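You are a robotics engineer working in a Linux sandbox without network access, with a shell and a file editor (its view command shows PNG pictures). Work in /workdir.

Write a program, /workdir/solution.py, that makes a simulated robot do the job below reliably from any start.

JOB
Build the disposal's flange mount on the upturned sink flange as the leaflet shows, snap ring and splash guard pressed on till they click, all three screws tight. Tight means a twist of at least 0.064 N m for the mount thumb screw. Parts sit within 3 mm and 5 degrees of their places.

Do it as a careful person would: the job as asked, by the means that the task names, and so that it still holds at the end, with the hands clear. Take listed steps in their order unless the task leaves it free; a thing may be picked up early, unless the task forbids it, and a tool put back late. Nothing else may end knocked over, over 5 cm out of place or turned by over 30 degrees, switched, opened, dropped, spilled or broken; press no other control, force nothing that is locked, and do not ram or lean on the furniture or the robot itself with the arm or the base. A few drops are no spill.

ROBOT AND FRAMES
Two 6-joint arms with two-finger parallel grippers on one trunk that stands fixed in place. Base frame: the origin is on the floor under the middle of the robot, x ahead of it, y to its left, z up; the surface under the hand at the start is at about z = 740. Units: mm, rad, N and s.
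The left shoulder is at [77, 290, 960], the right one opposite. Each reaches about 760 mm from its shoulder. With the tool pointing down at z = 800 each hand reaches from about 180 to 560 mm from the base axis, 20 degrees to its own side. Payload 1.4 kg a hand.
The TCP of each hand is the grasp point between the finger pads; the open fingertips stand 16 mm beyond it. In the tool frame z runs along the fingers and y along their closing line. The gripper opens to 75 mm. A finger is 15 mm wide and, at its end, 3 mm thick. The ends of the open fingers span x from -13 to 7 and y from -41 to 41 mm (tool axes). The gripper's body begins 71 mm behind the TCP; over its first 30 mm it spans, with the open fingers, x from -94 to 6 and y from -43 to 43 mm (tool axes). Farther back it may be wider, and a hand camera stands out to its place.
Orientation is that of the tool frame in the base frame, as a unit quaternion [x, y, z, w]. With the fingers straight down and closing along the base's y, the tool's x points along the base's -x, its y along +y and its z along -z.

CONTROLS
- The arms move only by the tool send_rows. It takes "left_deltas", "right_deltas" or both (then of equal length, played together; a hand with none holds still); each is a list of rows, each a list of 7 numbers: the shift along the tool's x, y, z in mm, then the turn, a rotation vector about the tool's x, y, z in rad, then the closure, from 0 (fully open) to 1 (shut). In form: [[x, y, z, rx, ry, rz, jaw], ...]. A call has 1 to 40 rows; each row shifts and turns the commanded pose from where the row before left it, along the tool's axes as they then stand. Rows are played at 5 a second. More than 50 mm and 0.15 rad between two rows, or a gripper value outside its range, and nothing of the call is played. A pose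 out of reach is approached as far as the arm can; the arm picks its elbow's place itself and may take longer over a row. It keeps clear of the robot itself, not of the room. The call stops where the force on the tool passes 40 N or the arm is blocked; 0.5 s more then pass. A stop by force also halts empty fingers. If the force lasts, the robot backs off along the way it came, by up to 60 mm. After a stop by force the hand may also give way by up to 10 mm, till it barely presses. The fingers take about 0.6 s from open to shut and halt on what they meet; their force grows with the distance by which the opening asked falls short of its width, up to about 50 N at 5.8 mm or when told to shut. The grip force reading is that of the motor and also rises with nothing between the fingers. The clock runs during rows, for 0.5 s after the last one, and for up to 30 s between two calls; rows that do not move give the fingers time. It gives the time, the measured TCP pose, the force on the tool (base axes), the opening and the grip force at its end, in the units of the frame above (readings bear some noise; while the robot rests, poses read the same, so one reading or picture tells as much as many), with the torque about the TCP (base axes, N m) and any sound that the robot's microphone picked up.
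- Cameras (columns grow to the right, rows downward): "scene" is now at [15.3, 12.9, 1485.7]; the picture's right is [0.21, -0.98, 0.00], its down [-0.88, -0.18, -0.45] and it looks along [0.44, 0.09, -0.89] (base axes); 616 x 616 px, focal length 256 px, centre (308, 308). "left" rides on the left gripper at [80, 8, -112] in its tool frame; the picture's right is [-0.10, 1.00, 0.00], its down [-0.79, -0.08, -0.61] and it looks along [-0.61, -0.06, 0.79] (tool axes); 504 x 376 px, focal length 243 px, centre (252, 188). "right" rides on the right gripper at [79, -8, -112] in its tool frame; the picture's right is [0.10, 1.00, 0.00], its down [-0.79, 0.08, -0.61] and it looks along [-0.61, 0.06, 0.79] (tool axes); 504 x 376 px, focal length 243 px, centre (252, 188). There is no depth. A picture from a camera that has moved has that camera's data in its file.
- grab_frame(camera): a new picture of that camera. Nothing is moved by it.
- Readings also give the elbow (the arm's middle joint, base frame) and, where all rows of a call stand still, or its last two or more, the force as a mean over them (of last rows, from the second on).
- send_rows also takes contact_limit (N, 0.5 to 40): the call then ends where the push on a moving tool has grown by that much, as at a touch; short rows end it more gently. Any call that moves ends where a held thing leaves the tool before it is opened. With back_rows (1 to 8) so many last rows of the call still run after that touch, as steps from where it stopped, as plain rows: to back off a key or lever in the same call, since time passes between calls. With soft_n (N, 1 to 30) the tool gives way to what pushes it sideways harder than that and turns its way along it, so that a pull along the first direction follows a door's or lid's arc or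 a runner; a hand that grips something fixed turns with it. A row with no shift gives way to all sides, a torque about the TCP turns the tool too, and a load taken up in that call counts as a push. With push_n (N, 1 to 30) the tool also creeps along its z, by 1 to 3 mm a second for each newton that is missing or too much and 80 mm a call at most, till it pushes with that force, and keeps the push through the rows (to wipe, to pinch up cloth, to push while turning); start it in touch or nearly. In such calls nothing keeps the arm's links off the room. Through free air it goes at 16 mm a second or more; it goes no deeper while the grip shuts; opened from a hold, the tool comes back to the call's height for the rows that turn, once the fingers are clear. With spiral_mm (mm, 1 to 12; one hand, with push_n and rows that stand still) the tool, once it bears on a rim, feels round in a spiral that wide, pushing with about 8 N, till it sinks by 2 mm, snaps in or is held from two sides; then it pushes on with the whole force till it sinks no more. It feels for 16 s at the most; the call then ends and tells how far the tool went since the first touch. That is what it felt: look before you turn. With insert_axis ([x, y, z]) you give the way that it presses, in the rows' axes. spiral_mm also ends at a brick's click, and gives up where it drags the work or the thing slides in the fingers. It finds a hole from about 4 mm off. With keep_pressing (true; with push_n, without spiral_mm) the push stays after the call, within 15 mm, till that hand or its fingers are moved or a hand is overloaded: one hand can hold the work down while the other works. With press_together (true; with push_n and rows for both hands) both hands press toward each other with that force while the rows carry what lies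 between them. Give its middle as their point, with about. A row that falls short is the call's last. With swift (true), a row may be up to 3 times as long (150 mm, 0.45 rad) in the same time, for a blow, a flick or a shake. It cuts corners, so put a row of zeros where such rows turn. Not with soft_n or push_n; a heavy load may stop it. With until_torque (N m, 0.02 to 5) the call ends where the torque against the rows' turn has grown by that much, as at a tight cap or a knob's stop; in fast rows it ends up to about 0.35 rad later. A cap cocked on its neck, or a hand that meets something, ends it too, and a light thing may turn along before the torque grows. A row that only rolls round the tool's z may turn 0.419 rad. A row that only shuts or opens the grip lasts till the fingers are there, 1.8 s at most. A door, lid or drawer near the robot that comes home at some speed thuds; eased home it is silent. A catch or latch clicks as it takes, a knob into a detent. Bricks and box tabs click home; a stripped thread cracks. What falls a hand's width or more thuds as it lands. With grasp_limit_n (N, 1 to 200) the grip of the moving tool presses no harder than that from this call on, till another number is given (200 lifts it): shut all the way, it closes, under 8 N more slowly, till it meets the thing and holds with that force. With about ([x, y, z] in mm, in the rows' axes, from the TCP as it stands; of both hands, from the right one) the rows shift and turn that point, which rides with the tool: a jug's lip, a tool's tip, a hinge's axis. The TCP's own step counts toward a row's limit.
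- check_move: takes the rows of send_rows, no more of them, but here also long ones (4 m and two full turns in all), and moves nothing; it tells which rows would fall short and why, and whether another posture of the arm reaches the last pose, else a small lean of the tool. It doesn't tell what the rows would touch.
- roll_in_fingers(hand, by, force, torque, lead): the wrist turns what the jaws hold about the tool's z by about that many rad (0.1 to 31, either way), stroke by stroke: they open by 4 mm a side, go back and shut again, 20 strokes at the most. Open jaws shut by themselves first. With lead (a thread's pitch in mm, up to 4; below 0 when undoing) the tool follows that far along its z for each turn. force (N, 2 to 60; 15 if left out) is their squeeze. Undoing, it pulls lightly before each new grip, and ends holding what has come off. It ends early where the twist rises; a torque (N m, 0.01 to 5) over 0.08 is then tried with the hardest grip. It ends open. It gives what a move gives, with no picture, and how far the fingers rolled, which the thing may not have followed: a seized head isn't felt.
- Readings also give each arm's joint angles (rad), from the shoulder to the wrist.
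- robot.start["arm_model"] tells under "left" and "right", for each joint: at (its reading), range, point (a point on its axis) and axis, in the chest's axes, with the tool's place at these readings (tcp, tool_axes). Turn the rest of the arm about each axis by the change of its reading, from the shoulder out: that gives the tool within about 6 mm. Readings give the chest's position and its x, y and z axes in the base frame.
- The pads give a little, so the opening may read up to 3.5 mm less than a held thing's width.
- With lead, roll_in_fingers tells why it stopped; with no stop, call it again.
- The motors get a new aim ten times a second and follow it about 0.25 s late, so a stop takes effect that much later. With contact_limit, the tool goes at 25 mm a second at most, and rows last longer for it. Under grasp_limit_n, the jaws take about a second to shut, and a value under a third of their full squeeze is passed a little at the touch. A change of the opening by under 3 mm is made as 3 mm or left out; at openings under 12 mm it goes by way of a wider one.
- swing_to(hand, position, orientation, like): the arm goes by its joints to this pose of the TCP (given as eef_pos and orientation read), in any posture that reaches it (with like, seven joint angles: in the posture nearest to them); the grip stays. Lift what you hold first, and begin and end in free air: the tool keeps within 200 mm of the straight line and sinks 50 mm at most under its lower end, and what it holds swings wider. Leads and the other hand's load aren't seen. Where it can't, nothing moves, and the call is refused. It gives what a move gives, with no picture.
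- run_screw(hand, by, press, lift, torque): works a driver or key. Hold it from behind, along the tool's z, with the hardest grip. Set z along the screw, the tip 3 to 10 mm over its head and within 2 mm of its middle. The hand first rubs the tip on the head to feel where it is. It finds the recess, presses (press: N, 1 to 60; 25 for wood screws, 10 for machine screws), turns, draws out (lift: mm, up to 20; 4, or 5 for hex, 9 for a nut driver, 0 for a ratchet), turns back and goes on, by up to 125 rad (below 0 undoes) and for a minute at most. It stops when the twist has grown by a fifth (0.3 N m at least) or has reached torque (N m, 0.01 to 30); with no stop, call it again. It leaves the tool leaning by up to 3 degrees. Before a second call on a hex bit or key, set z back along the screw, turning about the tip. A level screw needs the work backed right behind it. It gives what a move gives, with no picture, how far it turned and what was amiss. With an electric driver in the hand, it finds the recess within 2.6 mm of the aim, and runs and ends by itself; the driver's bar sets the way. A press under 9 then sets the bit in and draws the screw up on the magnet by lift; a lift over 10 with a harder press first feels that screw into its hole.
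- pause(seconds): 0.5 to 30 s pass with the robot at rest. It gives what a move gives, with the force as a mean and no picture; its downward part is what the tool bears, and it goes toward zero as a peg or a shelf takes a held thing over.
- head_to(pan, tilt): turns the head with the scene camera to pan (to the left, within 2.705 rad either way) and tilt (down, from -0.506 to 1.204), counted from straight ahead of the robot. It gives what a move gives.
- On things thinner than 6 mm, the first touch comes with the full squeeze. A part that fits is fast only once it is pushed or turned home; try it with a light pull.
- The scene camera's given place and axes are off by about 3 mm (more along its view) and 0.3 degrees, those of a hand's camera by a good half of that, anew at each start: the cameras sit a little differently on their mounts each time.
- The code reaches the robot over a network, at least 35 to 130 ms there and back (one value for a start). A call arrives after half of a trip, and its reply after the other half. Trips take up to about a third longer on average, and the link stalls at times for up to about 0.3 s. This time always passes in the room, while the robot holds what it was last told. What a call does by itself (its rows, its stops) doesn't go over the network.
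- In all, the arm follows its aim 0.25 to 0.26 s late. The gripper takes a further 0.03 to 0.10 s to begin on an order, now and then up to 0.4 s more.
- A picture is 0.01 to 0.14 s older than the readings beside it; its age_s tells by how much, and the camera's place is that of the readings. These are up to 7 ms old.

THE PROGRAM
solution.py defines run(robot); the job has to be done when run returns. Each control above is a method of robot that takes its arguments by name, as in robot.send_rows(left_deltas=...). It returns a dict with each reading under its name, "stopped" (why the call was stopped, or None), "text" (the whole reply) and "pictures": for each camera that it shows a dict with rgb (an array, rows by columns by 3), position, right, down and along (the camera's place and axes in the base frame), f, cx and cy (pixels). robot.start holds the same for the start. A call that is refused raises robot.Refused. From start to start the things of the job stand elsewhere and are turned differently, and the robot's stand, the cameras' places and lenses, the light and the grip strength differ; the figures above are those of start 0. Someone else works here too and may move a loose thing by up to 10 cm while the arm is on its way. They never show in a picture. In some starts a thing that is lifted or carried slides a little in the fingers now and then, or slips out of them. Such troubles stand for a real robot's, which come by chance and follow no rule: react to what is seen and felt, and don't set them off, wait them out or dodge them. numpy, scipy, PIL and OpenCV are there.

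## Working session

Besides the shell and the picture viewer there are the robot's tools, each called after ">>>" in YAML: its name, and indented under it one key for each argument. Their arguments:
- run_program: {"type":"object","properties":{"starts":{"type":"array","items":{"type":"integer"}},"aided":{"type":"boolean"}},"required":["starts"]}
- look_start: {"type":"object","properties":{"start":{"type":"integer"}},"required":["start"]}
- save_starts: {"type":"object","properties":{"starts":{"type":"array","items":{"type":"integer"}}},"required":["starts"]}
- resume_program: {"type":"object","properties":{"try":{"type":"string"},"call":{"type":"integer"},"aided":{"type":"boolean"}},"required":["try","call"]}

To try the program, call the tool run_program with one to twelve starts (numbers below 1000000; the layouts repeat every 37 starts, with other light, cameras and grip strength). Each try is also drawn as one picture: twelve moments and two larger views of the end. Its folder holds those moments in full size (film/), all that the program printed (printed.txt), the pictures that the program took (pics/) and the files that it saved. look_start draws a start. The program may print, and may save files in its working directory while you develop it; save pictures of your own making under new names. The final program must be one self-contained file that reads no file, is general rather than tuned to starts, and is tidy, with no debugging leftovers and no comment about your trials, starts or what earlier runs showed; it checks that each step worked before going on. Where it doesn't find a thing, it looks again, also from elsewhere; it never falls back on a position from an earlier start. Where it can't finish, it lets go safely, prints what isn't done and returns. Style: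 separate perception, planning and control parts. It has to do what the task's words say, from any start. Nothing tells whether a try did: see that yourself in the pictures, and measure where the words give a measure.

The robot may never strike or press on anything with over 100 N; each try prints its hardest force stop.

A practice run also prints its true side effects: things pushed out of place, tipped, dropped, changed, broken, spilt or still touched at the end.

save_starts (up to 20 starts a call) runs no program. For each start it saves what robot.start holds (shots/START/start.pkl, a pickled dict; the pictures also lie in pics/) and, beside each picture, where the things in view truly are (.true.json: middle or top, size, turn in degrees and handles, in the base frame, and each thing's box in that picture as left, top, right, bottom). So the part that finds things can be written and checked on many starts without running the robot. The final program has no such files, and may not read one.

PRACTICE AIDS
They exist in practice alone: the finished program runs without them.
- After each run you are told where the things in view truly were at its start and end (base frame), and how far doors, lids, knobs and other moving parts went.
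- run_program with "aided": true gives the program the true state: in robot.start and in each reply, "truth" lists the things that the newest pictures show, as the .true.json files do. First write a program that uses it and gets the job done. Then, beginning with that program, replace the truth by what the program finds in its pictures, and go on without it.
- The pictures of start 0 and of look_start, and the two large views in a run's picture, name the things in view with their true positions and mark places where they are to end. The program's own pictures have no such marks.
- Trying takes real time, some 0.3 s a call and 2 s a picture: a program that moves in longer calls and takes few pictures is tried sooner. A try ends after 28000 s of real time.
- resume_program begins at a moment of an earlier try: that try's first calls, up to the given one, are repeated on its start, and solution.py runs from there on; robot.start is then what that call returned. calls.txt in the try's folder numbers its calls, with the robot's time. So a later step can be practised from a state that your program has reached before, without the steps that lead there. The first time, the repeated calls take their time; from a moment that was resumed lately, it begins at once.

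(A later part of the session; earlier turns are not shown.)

```bash
cd /workdir; cat src/d_find.py src/e_bench.py src/k_hand.py
```

```text
# ======================================================================
# Perception: finding things
# ======================================================================

def likely_places(view, shape, frame, reach, count, keys=False):
    """The best few places within reach of a pose, at its height and attitude, by the edges around them."""
    coarse = float(np.clip(1.7 * view.focal / norm(view.eye - frame[:3, 3]), 1.0, 3.0))
    smooth = cv2.GaussianBlur(view.channels, (0, 0), 0.8 * coarse)
    slopes = np.stack(np.gradient(smooth, axis=(1, 0)), -1) * coarse
    step, tile = round(2 * coarse), 24
    pixels = np.stack(np.meshgrid(np.arange(0, view.size[0], step), np.arange(0, view.size[1], step)), -1) + 0.5
    places = view.ground(pixels, frame[2, 3])
    wanted = np.linalg.norm(places - frame[:3, 3], axis=-1) < reach
    scores = np.zeros(wanted.shape, np.float32)
    for top, left in itertools.product(range(0, scores.shape[0], tile), range(0, scores.shape[1], tile)):
        area = np.s_[top:top + tile, left:left + tile]
        spots = places[area][wanted[area]]
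        if not len(spots):
            continue
        rows, _, out = view.expect(shape, pose(frame, spots.mean(0)), clip=False)
        used = np.flatnonzero((rows[:, 13] == 0) | keys)
        used = used[np.linspace(0, len(used) - 1, min(len(used), 56)).astype(int)]
        looks, out = rows[used, 9:12], out[used]
        at = view.project(spots[:, None] + rows[used, :3] @ frame[:3, :3].T)
        seen, index = view.shows(at), np.clip(at, 0, view.size - 1).astype(int)
        slope = slopes[index[..., 1], index[..., 0]]
        across = -np.einsum("gncd,nd->gnc", slope, out)
        along = np.linalg.norm(np.einsum("gncd,nd->gnc", slope, out[:, ::-1] * [1, -1]), axis=2)
        edge = np.where(looks.any(1), (across * looks).sum(2), np.linalg.norm(across, axis=2))
        votes = np.clip((edge - along) / 0.012, 0, 1) * seen
        scores[area][wanted[area]] = votes.sum(1) / np.maximum(seen.sum(1), 0.75 * len(used))
    peaks = np.flatnonzero((scores == cv2.dilate(scores, np.ones((5, 5)))) & (scores > 0.15))
    peaks = peaks[np.argsort(-scores.flat[peaks])[:count]]
    return [(scores.flat[peak], pose(frame, places.reshape(-1, 3)[peak])) for peak in peaks]


def search(view, shape, frame, reach, leeway, others=(), count=5, keys=False):
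    """Fits of a shape within reach of a pose, the best first."""
    fits = [fit_shape(view, shape, place, leeway, (4, 3, 2, 1.5, 1, 1), others, keys=keys)
            for _, place in likely_places(view, shape, frame, reach, count, keys)]
    return sorted((fit for fit in fits if fit.has_colour(others)), key=lambda fit: -fit.merit)


def find_board(view, near, others=()):
    """The board's fit, turned as nearly like the given pose as its square allows, or None."""
    def fit_from(frame):
        return fit_shape(view, BOARD, laid(frame, TABLE), [30, 30, 15, 0.06, 0.06, 0.15],
                         (8, 6, 4, 3, 2, 1.5, 1, 1), others)

    best = fit_shape(view, BOARD, near, [6, 6, 4, 0.02, 0.02, 0.03], others=others, prior=laid(near, TABLE))
    if best.merit < 0.65:
        best = max(best, fit_from(near), key=lambda fit: fit.merit)
    if best.merit < 0.58:
        places = [place for yaw in np.arange(-40, 50, 10) * DEG
                  for place in likely_places(view, BOARD, level(*near[:2, 3], TABLE, yaw_of(near) + yaw), 280, 2, True)]
        places = sorted(places, key=lambda place: -place[0])[:4]
        best = max([best] + [fit_from(frame) for _, frame in places], key=lambda fit: fit.merit)
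    return best if best.merit > 0.5 and best.support > 0.58 else None


def label_signs(fit):
    """For each side of the board, from -y round to -x, how much it looks like the labelled one; 0 if unseen."""
    signs, along = np.zeros(4), np.r_[np.arange(-60, 60, 2), np.arange(-96, -87), np.arange(88, 97)]
    face = np.array([(x, -100, z) for x in along for z in range(10, 22, 2)], float)
    for side in range(4):
        frame = fit.frame @ turn(z=side * math.pi / 2)
        towards, points = apply(inverse(frame), fit.view.eye) - (0, -100, 15), apply(frame, face)
        warmth, seen = fit.view.sample(fit.view.project(points)[None])[0, :, 1], fit.view.sees(points)
        middle, ends = warmth[seen & (np.abs(face[:, 0]) < 70)], warmth[seen & (np.abs(face[:, 0]) > 70)]
        if -towards[1] > 0.2 * norm(towards) and len(middle) > 100 and len(ends) > 30:
            signs[side] = np.median(ends) - np.median(middle) - 0.045
    return signs


def tray_points(view):
    """Places on the table that the green trays cover."""
    green = cv2.erode((view.channels[..., 2] > 0.07).astype(np.uint8), np.ones((5, 5))) > 0
    rows, columns = np.nonzero((green & ~view.blocked)[::3, ::3])
    points = view.ground(3.0 * np.c_[columns, rows], TABLE + 4)
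    return points[np.linalg.norm(points - view.eye, axis=1) < 600, :2]


def fit_held(view, shape, tool, held, gripped, others=()):
    """Fits a thing that may have slid or swivelled between the fingertips.

    The fingers hide the sides of a screw's head, so that its distance is taken from how it was gripped.
    """
    pivot = tool @ shift(2, 0, 11)

    def fit_from(frame, spreads):
        if shape is SCREW:
            return fit_shape(view, shape, frame, [0.3, 1.5, 1, 0.03, 0.04, 0.001], spreads, others, tool @ gripped, pivot)
        return fit_shape(view, shape, frame, [4, 2, 4, 0.06, 0.1, 0.03], spreads, others, pivot=pivot)

    fits = [fit_from(tool @ held, (4, 2.5, 1.5, 1, 1))]
    if fits[0].support < 0.7:
        for slide, *angles in itertools.product((0, -5, 5), (0, -0.08, 0.08), (0, -0.12, 0.12), (0,)):
            frame = pivot @ shift(slide, 0, 0) @ turn(*angles) @ inverse(pivot) @ tool @ held
            fits.append(fit_from(frame, (4, 2.5, 1.5, 1)))
    return fit_from(max(fits, key=lambda fit: fit.merit).frame, (1.5, 1, 1))


def swept(section, azimuth=0.0):
    """Points given by radius and height, at each degree round the z axis."""
    angle = azimuth + np.arange(360) * DEG
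    return np.stack([np.outer(section[:, 0], np.cos(angle)), np.outer(section[:, 0], np.sin(angle)),
                     np.outer(section[:, 1], np.ones(360))], -1).reshape(-1, 3)


def mark_profile(fit, others=()):
    """For each degree by which the ring may be turned from its pose, how well its mark stands out there."""
    view, shape, frame = fit.view, fit.shape, fit.frame
    section, azimuth, half = shape.mark
    local = swept(section, azimuth)
    eye, points = apply(inverse(frame), view.eye), apply(frame, local)
    behind = eye + (local - eye) * (eye[2] + 1) / (eye[2] - local[:, 2:])
    free = (view.sees(points, others) & ~shape.hides(behind, eye, slack=-0.8, count=1)).reshape(-1, 360)
    unlike = (view.sample(view.project(points).reshape(-1, 360, 2)) - fit.colour(others, 30)) / [0.1, 0.09, 0.045]
    unlike[..., 0] = np.maximum(unlike[..., 0], 0)
    alike = (np.exp(-0.5 * (unlike ** 2).sum(2)) * free).sum(0)
    half = round(half / DEG)

    def window(first, last):
        total, count = (sum(np.roll(row, -k) for k in range(first, last + 1)) for row in (alike, free.sum(0)))
        return total / np.maximum(count, 1), count / len(section) / (last - first + 1)

    (inside, share), (before, share_before), (after, share_after) = (
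        window(1 - half, half - 1), window(-2 * half - 3, -half - 2), window(half + 2, 2 * half + 3))
    profile = (inside - (before + after) / 2 - 0.3 * np.abs(before - after)) \
        * np.sqrt(np.minimum(share, np.minimum(share_before, share_after)))
    return np.tile(profile.reshape(shape.folds, -1).sum(0), shape.folds)


def slit_profile(fit, others=()):
    """For each degree by which the guard may be turned from its pose, how well its eight slits show there."""
    view, frame = fit.view, fit.frame
    local = swept(np.array([(radius, 3.0) for radius in range(12, 30)]))
    points = apply(frame, local)
    free = view.sees(points, others) & ~GUARD.hides(local, apply(inverse(frame), view.eye), slack=-1.5, count=2)
    free = free.reshape(-1, 360)
    free &= np.roll(free, 5, 1) & np.roll(free, -5, 1)
    colour = view.sample(view.project(points).reshape(-1, 360, 2))
    line = ((colour - (np.roll(colour, 5, 1) + np.roll(colour, -5, 1)) / 2) * free[..., None]).mean(0)
    return 3 * np.tile(np.linalg.norm(line, axis=1).reshape(8, -1).sum(0), 8)


def read_turn(fit, profile, others=()):
    """Adds a view's evidence to a profile; gives the turned pose once the profile has one clear peak, else None."""
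    shape = fit.shape
    profile += slit_profile(fit, others) if shape is GUARD else mark_profile(fit, others)
    peak, period = profile.argmax(), 360 / shape.folds
    rival = profile[np.abs(wrap(np.arange(360) - peak, period)) > min(20, period / 4)].max()
    LOG('      profile', peak, 'peak %.2f rival %.2f' % (profile[peak], rival))  # dev
    if profile[peak] < 0.25 or profile[peak] < 1.6 * rival:
        return None
    frame = fit.frame @ turn(z=wrap(peak, period) * DEG)
    if shape in (GASKET, MOUNTING_RING):
        frame = fit_shape(fit.view, shape, frame, [2, 2, 2, 0.02, 0.02, 0.06], (2.5, 1.5, 1, 1), others).frame
    return frame


class Bench:
    """What is known of the things on the table.

    Loose parts are kept as sightings, each a score and a pose; mounted parts as their poses on the board,
    and the screws as their heights in the lugs of the mounting ring.
    """

    def __init__(self, parts):
        self.board, self.trays = None, np.zeros((0, 2))
        self.sightings, self.mounted, self.screws = {part: [] for part in parts}, {}, {}

    def foot(self, lug=None):
        """The frame on the table under the neck, or under a lug."""
        if lug is None:
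            return self.board
        return self.board @ laid(self.mounted[MOUNTING], 0) @ turn(z=lug) @ shift(LUG_RING, 0, 0)

    def place_of(self, part, lug=None):
        return self.board @ self.mounted[part] if lug is None else self.foot(lug) @ shift(0, 0, self.screws[lug])

    def stack(self, without=None):
        """The board and what is on it, but for one part or one lug's screw, as shapes with their poses."""
        return ([(BOARD, self.board)]
                + [(part.shape, self.place_of(part)) for part in self.mounted if part is not without]
                + [(SCREW, self.place_of(THUMB_SCREW, lug)) for lug in self.screws if lug != without])

    def around(self, frame):
        """The things that a hand has to keep clear of when it takes the part at this pose."""
        return self.stack() + [(part.resting_shape, place) for part, sightings in self.sightings.items()
                               for score, place in sightings if score > 0.6 and norm(place[:2, 3] - frame[:2, 3]) > 30]

    def see_board(self, view, others=(), near=None):
        """Fits the board and notes its pose; None if it is not in view."""
        if near is None:
            near, others = self.board, list(others) + self.stack()[1:]
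        fit = find_board(view, near, others)
        LOG('      board', fit and 'sup %.2f merit %.2f %s' % (fit.support, fit.merit, fmt(fit.frame)), TRUE('flange'))  # dev
        if fit:
            SHOW(view, 'board', [(BOARD, fit.frame)])  # dev
            self.board = fit.frame
        return fit

    def track_board(self, view, others=()):
        """The same from close by, where little of it shows, after a short move of the hand."""
        fit = fit_shape(view, BOARD, self.board, [2, 2, 1, 0.006, 0.006, 0.008], (3, 2, 1.2, 1),
                        list(others) + self.stack()[1:])
        LOG('      track', 'sup %.2f share %.2f key %.2f %s' % (fit.support, fit.share, fit.keyed, fmt(fit.frame)), TRUE('flange'))  # dev
        if fit.support < 0.6 or fit.share < 0.15:
            return self.see_board(view, others)
        SHOW(view, 'track', [(BOARD, fit.frame)])  # dev
        self.board = fit.frame
        return fit

    def see_mounted(self, view, part, lug=None, play=3.0):
        """Fits a mounted part near its noted place, in a view in which the board has been seen."""
        leeway = [1.0, 1.0, play, 0.03, 0.03, part.leeway(0, True)[5]]
        fit = fit_shape(view, part.shape, self.place_of(part, lug), leeway,
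                        others=self.stack(part if lug is None else lug))
        LOG('      mounted', part.name, 'sup %.2f share %.2f' % (fit.support, fit.share), fmt(inverse(self.board) @ fit.frame), TRUE(part.name, True))  # dev
        SHOW(view, 'mounted', [(part.shape, fit.frame)])  # dev
        return fit

    def see_lugs(self, view, others=()):
        """Notes how the mounting ring, with its screws, is turned now; tells whether that is clear."""
        noted, fits = self.mounted[MOUNTING], []
        for change in sorted(range(-56, 57, 7), key=abs):
            self.mounted[MOUNTING] = level(0, 0, MOUNTING.seat, yaw_of(noted) + change * DEG)
            fits.append(fit_shape(view, MOUNTING_RING, self.place_of(MOUNTING), [1, 1, 0.15, 0.002, 0.002, 0.05],
                                  others=list(others) + self.stack(MOUNTING)))
            if fits[-1].keyed > 0.6:
                break
        best = max(fits, key=lambda fit: fit.keyed)
        clear = best.keyed > 0.45
        self.mounted[MOUNTING] = laid(inverse(self.board) @ best.frame, MOUNTING.seat) if clear else noted
        LOG('      lugs', 'sup %.2f key %.2f first %.2f n %d' % (best.support, best.keyed, fits[0].keyed, len(fits)), fmt(inverse(self.board) @ best.frame), TRUE('mounting ring', True))  # dev
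        SHOW(view, 'lugs', [(MOUNTING_RING, best.frame)])  # dev
        return clear

    def note(self, part, frame, score):
        """Adds a sighting, which replaces those at the same place and inherits their scores."""
        score += self.forget(part, frame)
        self.sightings[part].append((score, frame))

    def forget(self, part, frame):
        same = [norm(place[:2, 3] - frame[:2, 3]) < 25 for _, place in self.sightings[part]]
        score = sum(score for (score, _), here in zip(self.sightings[part], same) if here)
        self.sightings[part] = [sighting for sighting, here in zip(self.sightings[part], same) if not here]
        return score

    def find(self, view, part, near, reach, count=5):
        """The good fits of a loose part within reach of a point, the best first, one for each place."""
        found = []
        for fit in search(view, part.resting_shape, shift(*near[:2], TABLE + part.lying), reach, part.leeway(10),
                          self.stack(), count):
            place = fit.frame[:3, 3]
            if (fit.support > 0.55 and fit.merit > 0.45 and norm(place[:2] - self.board[:2, 3]) > 90
                    and all(norm(place - other.frame[:3, 3]) > 25 for other in found)):
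                found.append(fit)
                LOG('      found', part.name, 'sup %.2f merit %.2f' % (fit.support, fit.merit), fmt(fit.frame), TRUE(part.name))  # dev
        SHOW(view, 'find', [(part.resting_shape, fit.frame) for fit in found])  # dev
        return found

    def scan(self, view, near, parts):
        """Notes the trays and the loose parts that a wide view shows."""
        self.trays = np.vstack([self.trays, tray_points(view)])
        for part in parts:
            for fit in self.find(view, part, near, 330, 14 if part.shape is SCREW else 6):
                self.note(part, fit.frame, fit.merit)

    def refit(self, view, part, frame):
        """A loose part's pose, from a view close to where it was last seen; None if it is not there."""
        shape, others = part.resting_shape, self.stack()
        fits = [fit_shape(view, shape, frame, part.leeway(4, True), others=others)]
        if fits[0].support < 0.7:
            fits += search(view, shape, frame, 20, part.leeway(6, True), others, 4, keys=True)
        fit = max(fits, key=lambda fit: fit.merit)
        LOG('      refit', part.name, 'sup %.2f first %.2f share %.2f' % (fit.support, fits[0].support, fit.share), fmt(fit.frame), TRUE(part.name))  # dev
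        SHOW(view, 'refit', [(shape, fit.frame)])  # dev
        return fit.frame if fit.support > 0.5 and fit.has_colour(others) else None


# ======================================================================
# Control: one hand
# ======================================================================

class Trouble(Exception):
    """A step did not work."""


class OutOfReach(Trouble):
    """The arm cannot take a pose."""


class Hand:
    """Moves one tool to true poses, allowing for the arm's errors, friction and give."""

    LAG = np.array([4.5, 11, 9, 6, 8, 7]) / 1000
    STIFFNESS = np.array([80, 80, 80, 10, 10, 10]) * 1000

    def __init__(self, robot, side):
        self.robot, self.side, self.sign = robot, side, 1 if side == "left" else -1
        self.kinematics = Kinematics(robot.start["arm_model"][side], np.array(robot.start["chest position"]))
        self._read(robot.start)
        self.aim, self.closure, self.report = self.reading, 1 - min(self.opening, 75) / 75, ""
        self.way, self.sag, self.load = np.zeros(6), np.zeros(6), None
        picture = robot.start["pictures"][side]
        axes = Rotation.from_matrix(np.c_[picture["right"], picture["down"], picture["along"]]).as_matrix()
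        self.calibration = Calibration(self.kinematics, inverse(self.reading) @ pose(axes, picture["position"]))
        self.arm = Arm(self.kinematics, self.calibration)

    def _read(self, reply):
        self.reading = pose(Rotation.from_quat(reply[self.side + "_orientation"]).as_matrix(),
                            reply[self.side + "_eef_pos"])
        self.opening = reply[self.side + "_gripper_width"]
        self.force = np.array(reply[self.side + "_contact_force"])
        self.posture = [float(angle) for angle in reply[self.side + "_joint angles"]]
        self.joints = self.kinematics.solve(self.reading)
        if self.joints is None:
            self.joints = np.array(self.posture)[self.kinematics.moving]

    @property
    def tool(self):
        return self.calibration.tool(self.joints, self.way)

    def look(self):
        picture = self.robot.grab_frame(camera=self.side)["pictures"][self.side]
        view = View(picture, self.calibration.camera(self.tool), self.side, self.opening)
        KEEP(self, view)  # dev
        return view

    def joints_for(self, target, way=None):
        joints = self.calibration.joints_for(target, self.way if way is None else way)
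        if self.kinematics.margin(joints) < 0:
            raise OutOfReach(f"the {self.side} hand cannot reach {target[:3, 3].round()}")
        return joints

    def send(self, aims, rest=0, **options):
        """Plays rows through these aims, which are poses as the motors read them; tells whether all were played."""
        rows, last, pace = [], self.aim, 2.5 if options.get("swift") else 1
        for aim in aims:
            start, change = last, offset(aim, last)
            parts = math.ceil(max(1e-6, norm(change[:3]) / 45, norm(change[3:]) / 0.148) / pace)
            for part in range(1, parts + 1):
                point = nudged(start, change * part / parts)
                step, last = inverse(last) @ point, point
                rows.append([*map(float, step[:3, 3]), *map(float, rotation_vector(step)), float(self.closure)])
        rows += [[0, 0, 0, 0, 0, 0, float(self.closure)]] * rest
        self.report = ""
        for first in range(0, len(rows), 40):
            reply = self.robot.send_rows(**{self.side + "_deltas": rows[first:first + 40]}, **options)
            self._read(reply)
            self.report += reply["text"]
            if reply["stopped"] or "out of reach" in reply["text"]:
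                self._aim_here()
                return False
        self.aim = last
        return True

    def _aim_here(self):
        """Makes the arm's aim known again after a stop."""
        self.aim, self.sag = self.reading, np.zeros(6)
        try:
            self._read(self.robot.swing_to(hand=self.side, position=self.aim[:3, 3].tolist(), like=self.posture,
                                           orientation=Rotation.from_matrix(self.aim[:3, :3]).as_quat().tolist()))
        except self.robot.Refused:
            pass

    def _give(self, joints, force, point):
        """How far the soft joints give when the tool exerts a force at a point."""
        tool, points, axes = self.kinematics.forward(joints)
        return np.cross(axes, apply(tool, point) - points) @ force / self.STIFFNESS

    def _aim_for(self, joints):
        lift = self._give(joints, self.load.part.weight * UP, self.load.held[:3, 3]) if self.load else 0
        return self.kinematics.forward(joints + self.LAG * self.way + self.sag + lift)[0]

    def _insist(self, played):
        if played:
            return
        if "out of reach" in self.report:
            self.arm.clearance += 4
            raise OutOfReach(f"the {self.side} hand fell short")
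        raise Trouble(f"the {self.side} hand was stopped")

    def follow(self, path, rest=1, **options):
        """Moves through joint angles, each motor leading by what its friction takes."""
        aims, farthest = [], self.joints
        for joints in path:
            change = joints - farthest
            moving = (change * self.way > 0) | (np.abs(change) > 0.002)
            self.way, farthest = np.where(moving, np.sign(change), self.way), np.where(moving, joints, farthest)
            aims.append(self._aim_for(joints))
        return self.send(aims, rest, **options)

    def move(self, *targets, stride=25.0):
        """Goes straight from pose to pose."""
        path = []
        for start, target in zip((self.tool, *targets), targets):
            change = offset(target, start)
            count = max(1, math.ceil(norm(change[:3]) / stride), math.ceil(norm(change[3:]) * 250 / stride))
            path += [self.joints_for(nudged(start, change * k / count)) for k in range(1, count + 1)]
        self._insist(self.follow(path))

    def rise(self, height, stride=25.0):
        """Goes up by a height, and toward the robot as far as the arm's length makes it."""
        above = shift(0, 0, height) @ self.tool
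        if self.kinematics.margin(self.calibration.joints_for(above, self.way)) < 0.02:
            above = self.arm.within_reach(above)
        if above is None:
            raise OutOfReach(f"the {self.side} hand cannot rise")
        self.move(above, stride=stride)

    def lift_to(self, height):
        if self.tool[2, 3] < height - 5:
            self.rise(height - self.tool[2, 3])

    def swing(self, target, stride=25.0):
        """Goes to a pose by the joints, never sinking under the lower end."""
        start, goal, first = self.joints, self.joints_for(target), self.tool
        count = max(1, math.ceil(norm(target[:3, 3] - first[:3, 3]) / stride),
                    math.ceil(np.abs(goal - start).max() * 250 / stride))
        path = []
        for k in range(1, count):
            joints = start + (goal - start) * k / count
            frame = self.calibration.tool(joints)
            frame[2, 3] = max(frame[2, 3], min(first[2, 3], target[2, 3]))
            lifted = self.calibration.joints_for(frame)
            path.append(lifted if self.kinematics.margin(lifted) > 0 else joints)
        self._insist(self.follow(path + [goal]))

    def travel(self, target, height=PASSING):
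        """Goes up to a clear height, across, and down to a pose."""
        self.lift_to(height)
        above = shift(0, 0, max(0.0, height - target[2, 3])) @ target
        if self.kinematics.margin(self.calibration.joints_for(above, self.way)) < 0.02:
            above = self.arm.within_reach(above)
        if above is None:
            raise OutOfReach(f"the {self.side} hand cannot reach {target[:3, 3].round()}")
        self.swing(above)
        if not np.allclose(above, target):
            self.move(target)

    def settle(self, target, tolerance=0.5, run_up=15.0, tries=5, point=(0, 0, 0)):
        """Comes down on a pose again and again, till the given point of the tool stops on its mark."""
        change = self.joints_for(target) - self.joints_for(shift(0, 0, run_up) @ target)
        way = np.where(np.abs(change) > 0.004, np.sign(change), [1, 1, -1, -1, 1, 1])
        goal = self.joints_for(target, way)
        start = goal - way * np.maximum(np.abs(change), [0.012, 0.025, 0.025, 0.02, 0.02, 0.02])
        for attempt in range(tries):
            lifted = shift(0, 0, max(0.0, target[2, 3] + run_up / 2 - self.tool[2, 3])) @ self.tool
            self._insist(self.follow([self.joints_for(lifted), start - 0.004 * way]))
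            self.way = way
            self._insist(self.send([self._aim_for(start + (goal - start) * k / 3) for k in range(4)], 1))
            self.sag = np.clip(self.sag + (goal - self.joints) / min(3.0, attempt + 1.3), -0.016, 0.016)
            miss = apply(self.tool, point) - apply(target, point)
            LOG('      settle', attempt, 'miss', miss, 'f', self.force, 'sag', self.sag * 1000)  # dev
            if norm(miss[:2]) < tolerance and abs(miss[2]) < 2 * tolerance:
                return

    def bear(self, targets, forces, rest=1):
        """Leans on poses with forces, by aiming as far beyond them as the soft joints give."""
        path = [self.joints_for(target) for target in targets]
        return self.send([self.kinematics.forward(joints + self._give(joints, force, TIP))[0]
                          for joints, force in zip(path, forces)], rest)

    def grip(self, opening, force=200):
        self.closure, self.sag = 1 - opening / 75, np.zeros(6)
        self.send([], 1, grasp_limit_n=force)

    def park(self):
        home = pose(DOWN, (290, self.sign * 330, 960))
        if norm(self.tool[:3, 3] - home[:3, 3]) > 40:
            self.travel(home)
```

```bash
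cd /workdir; cat src/m_job.py
```

```text
# ======================================================================
# Control: looking round and moving parts
# ======================================================================

class Load:
    """A part in a hand: where it was taken from, and its pose in the tool frame when gripped and now."""

    def __init__(self, hand, part, pinch, origin):
        self.hand, self.part, self.pinch, self.origin = hand, part, pinch, origin
        self.gripped = self.held = inverse(hand.tool) @ origin

    @property
    def frame(self):
        return self.hand.tool @ self.held

    @property
    def carrying_height(self):
        return TABLE + 112 + self.hand.tool[2, 3] - self.frame[2, 3]

    def tool_for(self, frame):
        return frame @ inverse(self.held)

    def is_lower(self, by):
        """Takes in that it is lower than it looked, and so farther along the camera's line of sight."""
        ray = self.frame[:3, 3] - self.hand.calibration.camera(self.hand.tool)[:3, 3]
        self.gripped = self.held = inverse(self.hand.tool) @ shift(*ray * by / -ray[2]) @ self.frame


class Worker:
    """The two hands, of which one works at a time, and what they have seen."""

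    SIDES = (0, 20), (70, 20), (-70, 20), (35, 30), (-35, 30), (100, 10), (-100, 10), (0, 0)

    def __init__(self, robot):
        self.hands = Hand(robot, "left"), Hand(robot, "right")
        self.bench = Bench(PARTS)

    @property
    def load(self):
        return self.hands[0].load or self.hands[1].load

    def load_shapes(self):
        return [(self.load.part.shape, self.load.frame)] if self.load else []

    def nearest_hands(self, frame):
        return sorted(self.hands, key=lambda hand: hand.arm.distance(frame[:3, 3]))

    def make_room_for(self, hand):
        for other in self.hands:
            if other is not hand:
                other.park()

    def look_at(self, hand, point, yaw, lean, distance):
        """A view of a point with an empty hand, or None if the arm cannot take the pose."""
        target = hand.arm.within_reach(viewpoint(point, yaw, lean, distance))
        if target is None:
            return None
        self.make_room_for(hand)
        if hand.closure < 1:
            hand.lift_to(TABLE + 135)
            hand.grip(0)
        try:
            hand.travel(target, TABLE + 135)
        except OutOfReach:
            return None
        return hand.look()

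    def find_flange(self, hand):
        """Looks for the board where it was last seen, and then all over the table in front of the robot."""
        places = [shift(x, y, TABLE) for y in (0, 150, -150) for x in (420, 540, 320)]
        if self.bench.board is not None:
            places = [self.bench.board] + [pose(self.bench.board, place[:3, 3]) for place in places]
        for place in places:
            point = place[:3, 3]
            view = self.look_at(hand, point, hand.arm.heading(point) / 2, 10 * DEG, 390)
            if view and self.bench.see_board(view, near=None if place is self.bench.board else place):
                return
        raise Trouble("the sink flange was not found")

    def check_board(self, hand, close=False):
        """A view from where the hand is, in which the board has been found where it was."""
        before, view = self.bench.board, self.see_load() if hand.load else hand.look()
        seen = (self.bench.track_board if close else self.bench.see_board)(view, self.load_shapes())
        if not seen or norm(self.bench.board[:2, 3] - before[:2, 3]) > 20:
            raise Trouble("the sink flange is no longer where it was")
        return view

    def fit_fingers(self, hand):
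        """Learns where the hand's camera sits from its picture of the open fingers."""
        for x in (0, 0, 100, 200):
            view = hand.look()
            view.blocked[:] = False
            fit = fit_shape(view, finger_shape(hand.opening), hand.tool, [2, 2, 2, 0.002, 0.002, 0.002],
                            (6, 4, 2.5, 1.5, 1, 1))
            LOG('   fingers %.2f' % fit.support, offset(inverse(hand.tool) @ fit.frame, np.eye(4)))  # dev
            if fit.support > 0.6:
                hand.calibration.mount = inverse(fit.frame) @ view.camera
                return
            hand.travel(pose(DOWN, (300 + x, hand.sign * 330, 920)))

    def calibrate(self, hand):
        """Learns the arm's errors from views of the board; gives the signs of where its label is."""
        hand.calibration.forget()
        self.find_flange(hand)
        signs = np.zeros(4)
        for yaw, lean in ((0, 30), (55, 0), (-45, 5), (-90, 30), (-115, 5), (-20, 15), (-70, 15)):
            view = self.look_at(hand, apply(self.bench.board, (0, 0, 20)), hand.sign * yaw * DEG, lean * DEG, 300)
            fit = view and self.bench.see_board(view)
            if fit:
                hand.calibration.learn(hand.joints, hand.way, fit)
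                self.bench.board = hand.calibration.board
                signs += label_signs(fit)
                LOG('   cal', yaw, lean, 'misfit %.1f' % hand.calibration.misfit, fmt(self.bench.board), label_signs(fit))  # dev
            if hand.calibration.misfit > 80:
                raise Trouble("the sink flange did not keep still")
            if len(hand.calibration.sightings) == 5:
                return signs
        raise Trouble("the sink flange was seen from too few sides")

    def survey(self, hand, parts, yaw=0.0, y=270):
        """Scans one hand's side of the table for loose parts."""
        for x, lean in ((310, 5), (450, 10), (590, 20)):
            point = np.array([x, hand.sign * y, TABLE])
            view = self.look_at(hand, point, yaw, lean * DEG, 380)
            if view:
                self.bench.scan(view, point, parts)

    def inspect(self, hand, part, frame):
        """Looks at a loose part from side after side till its pose is clear; None if it is not there."""
        profile, point, misses, confirmed = np.zeros(360), frame[:3, 3], 0, False
        for yaw, lean in self.SIDES:
            view = self.look_at(hand, point, hand.arm.heading(point) + yaw * DEG, lean * DEG, 250)
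            if not view:
                continue
            fits = self.bench.find(view, part, point, 25) or self.bench.find(view, part, point, 140, 8)
            if not fits:
                misses += 1
                if misses >= 2 + 2 * confirmed:
                    break
                continue
            centred, point, confirmed = norm(fits[0].frame[:2, 3] - point[:2]) < 25, fits[0].frame[:3, 3], True
            if not centred:
                profile[:] = 0
            found = read_turn(fits[0], profile, self.bench.stack()) if part.shape.folds else fits[0].frame
            if found is not None and centred:
                return found
        return None

    def locate(self, part, count=1):
        """The pose of a loose part; of several alike, the one nearest the robot."""
        for yaw, y in ((0, 270), (0.7, 130), (-0.7, 400), (None, None)):
            while self.bench.sightings[part]:
                likeliest = sorted(self.bench.sightings[part], key=lambda sighting: -sighting[0])[:count]
                frame = min((place for _, place in likeliest), key=lambda place: place[0, 3])
                found = self.inspect(self.nearest_hands(frame)[0], part, frame)
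                self.bench.forget(part, frame)
                if found is not None:
                    self.bench.note(part, found, 2.0)
                    return found
            for hand in self.hands if y else ():
                self.survey(hand, [part], yaw * hand.sign, y)
        raise Trouble(f"the {part.name} was not found")

    def pick(self, hand, part, frame, pinch, grasp):
        """Pinches a loose part and lifts it."""
        def seen():
            place = self.bench.refit(hand.look(), part, frame)
            if place is None:
                raise Trouble(f"the {part.name} is no longer where it was")
            return place

        self.make_room_for(hand)
        hand.grip(pinch.opening)
        hand.travel(shift(0, 0, 60) @ frame @ grasp, TABLE + 135)
        frame = seen()
        hand.move(shift(0, 0, 25) @ frame @ grasp)
        frame = seen()
        for _ in range(3):
            hand.settle(frame @ grasp, 1.0, run_up=22, tries=3)
            frame = seen()
            miss = apply(inverse(frame @ grasp) @ hand.tool, TIP) - TIP
            LOG('   before grip miss', miss)  # dev
            if np.all(np.abs(miss) < [1.6, 2.0, 1.6]):
                break
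        load = Load(hand, part, pinch, frame)
        hand.grip(0)
        LOG('   gripped', hand.opening)  # dev
        if not pinch.holds(hand.opening):
            raise Trouble(f"the {part.name} is not between the fingers")
        hand.load = load
        hand.rise(25, stride=5)
        hand.rise(25)
        self.see_load()
        self.bench.forget(part, frame)

    def see_load(self):
        """Looks how the load sits in the fingers now; gives the view."""
        load = self.load
        if not load.pinch.holds(load.hand.opening):
            raise Trouble(f"the {load.part.name} slipped out of the fingers")
        view = load.hand.look()
        fit = fit_held(view, load.part.shape, load.hand.tool, load.held, load.gripped, self.bench.stack())
        held = inverse(load.hand.tool) @ fit.frame
        LOG('      held', load.part.name, 'open', load.hand.opening, 'sup %.2f' % fit.support, 'slid', offset(held, load.gripped) * [1, 1, 1, 57, 57, 57], TRUE(load.part.name, True))  # dev
        SHOW(view, 'held', [(load.part.shape, fit.frame)])  # dev
        if fit.support > 0.45:
            load.held = held
        return view

    def see_load_over(self, lug, yaw):
        """The load's pose relative to its goal, from one view of both."""
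        view = self.check_board(self.load.hand, close=True)
        if lug is not None:
            self.bench.see_lugs(view, self.load_shapes())
        place = inverse(self.bench.foot(lug) @ turn(z=yaw)) @ self.load.frame
        LOG('   over', fmt(place), 'f', self.load.hand.force)  # dev
        return place

    def lower(self, lug, yaw):
        """Centres the load over the neck or a lug, starts it on, and lets go of it as low as the fingers can go."""
        load, hand, part = self.load, self.load.hand, self.load.part

        def at(height):
            return load.tool_for(self.bench.foot(lug) @ level(0, 0, height, yaw))

        for _ in range(5):
            for _ in range(4):
                hand.settle(at(part.entry + 4.5), 0.6, tries=4, point=load.held[:3, 3])
                place = self.see_load_over(lug, yaw)
                if norm(place[:2, 3]) < 0.9 and tilt_of(place) < 2 * DEG:
                    break
            hand.move(at(max(part.lowest, part.entry - 9)), stride=3)
            place = self.see_load_over(lug, yaw)
            sunk = part.entry - place[2, 3]
            if sunk > (part.entry - max(part.lowest, part.entry - 9)) / 2 and tilt_of(place) < 3 * DEG \
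                    and norm(place[:2, 3]) < 3:
                break
            if lug is not None and hand.force[2] > 3:
                load.is_lower(0.3 - sunk)
            hand.rise(12, stride=4)
        else:
            raise Trouble(f"the {part.name} would not go on")
        if part.lowest < part.entry - 9:
            hand.move(at(part.lowest), stride=4)
            self.see_load_over(lug, yaw)  # dev
        self.release()

    def release(self):
        hand = self.load.hand
        hand.load = None
        hand.grip(hand.opening + 13)
        hand.rise(20, stride=6)
        hand.rise(40)

    def put_down(self, frame):
        """Lays the load down in a pose."""
        load, hand = self.load, self.load.hand
        hand.travel(load.tool_for(shift(0, 0, 30) @ frame), load.carrying_height - 40)
        self.see_load()
        hand.settle(load.tool_for(shift(0, 0, 20) @ frame), 1.0, tries=3)
        hand.move(load.tool_for(frame), stride=4)
        self.bench.note(load.part, frame, 2.0)
        self.release()

    def put_back(self):
        """Lays the load down where it was taken from."""
        load = self.load
        load.hand.travel(load.tool_for(shift(0, 0, 50) @ load.origin), load.carrying_height)
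        self.put_down(load.origin)

    def recover(self):
        """After trouble: frees any hand that holds no part, and lifts both clear."""
        for hand in self.hands:
            if hand.load and not hand.load.pinch.holds(hand.opening):
                hand.load = None
            if hand.tool[2, 3] < TABLE + 130:
                if hand.closure == 1 and hand.opening > 0.6 and not hand.load:
                    hand.grip(hand.opening + 13)
                hand.rise(25, stride=6)
                hand.lift_to(TABLE + 140)
```

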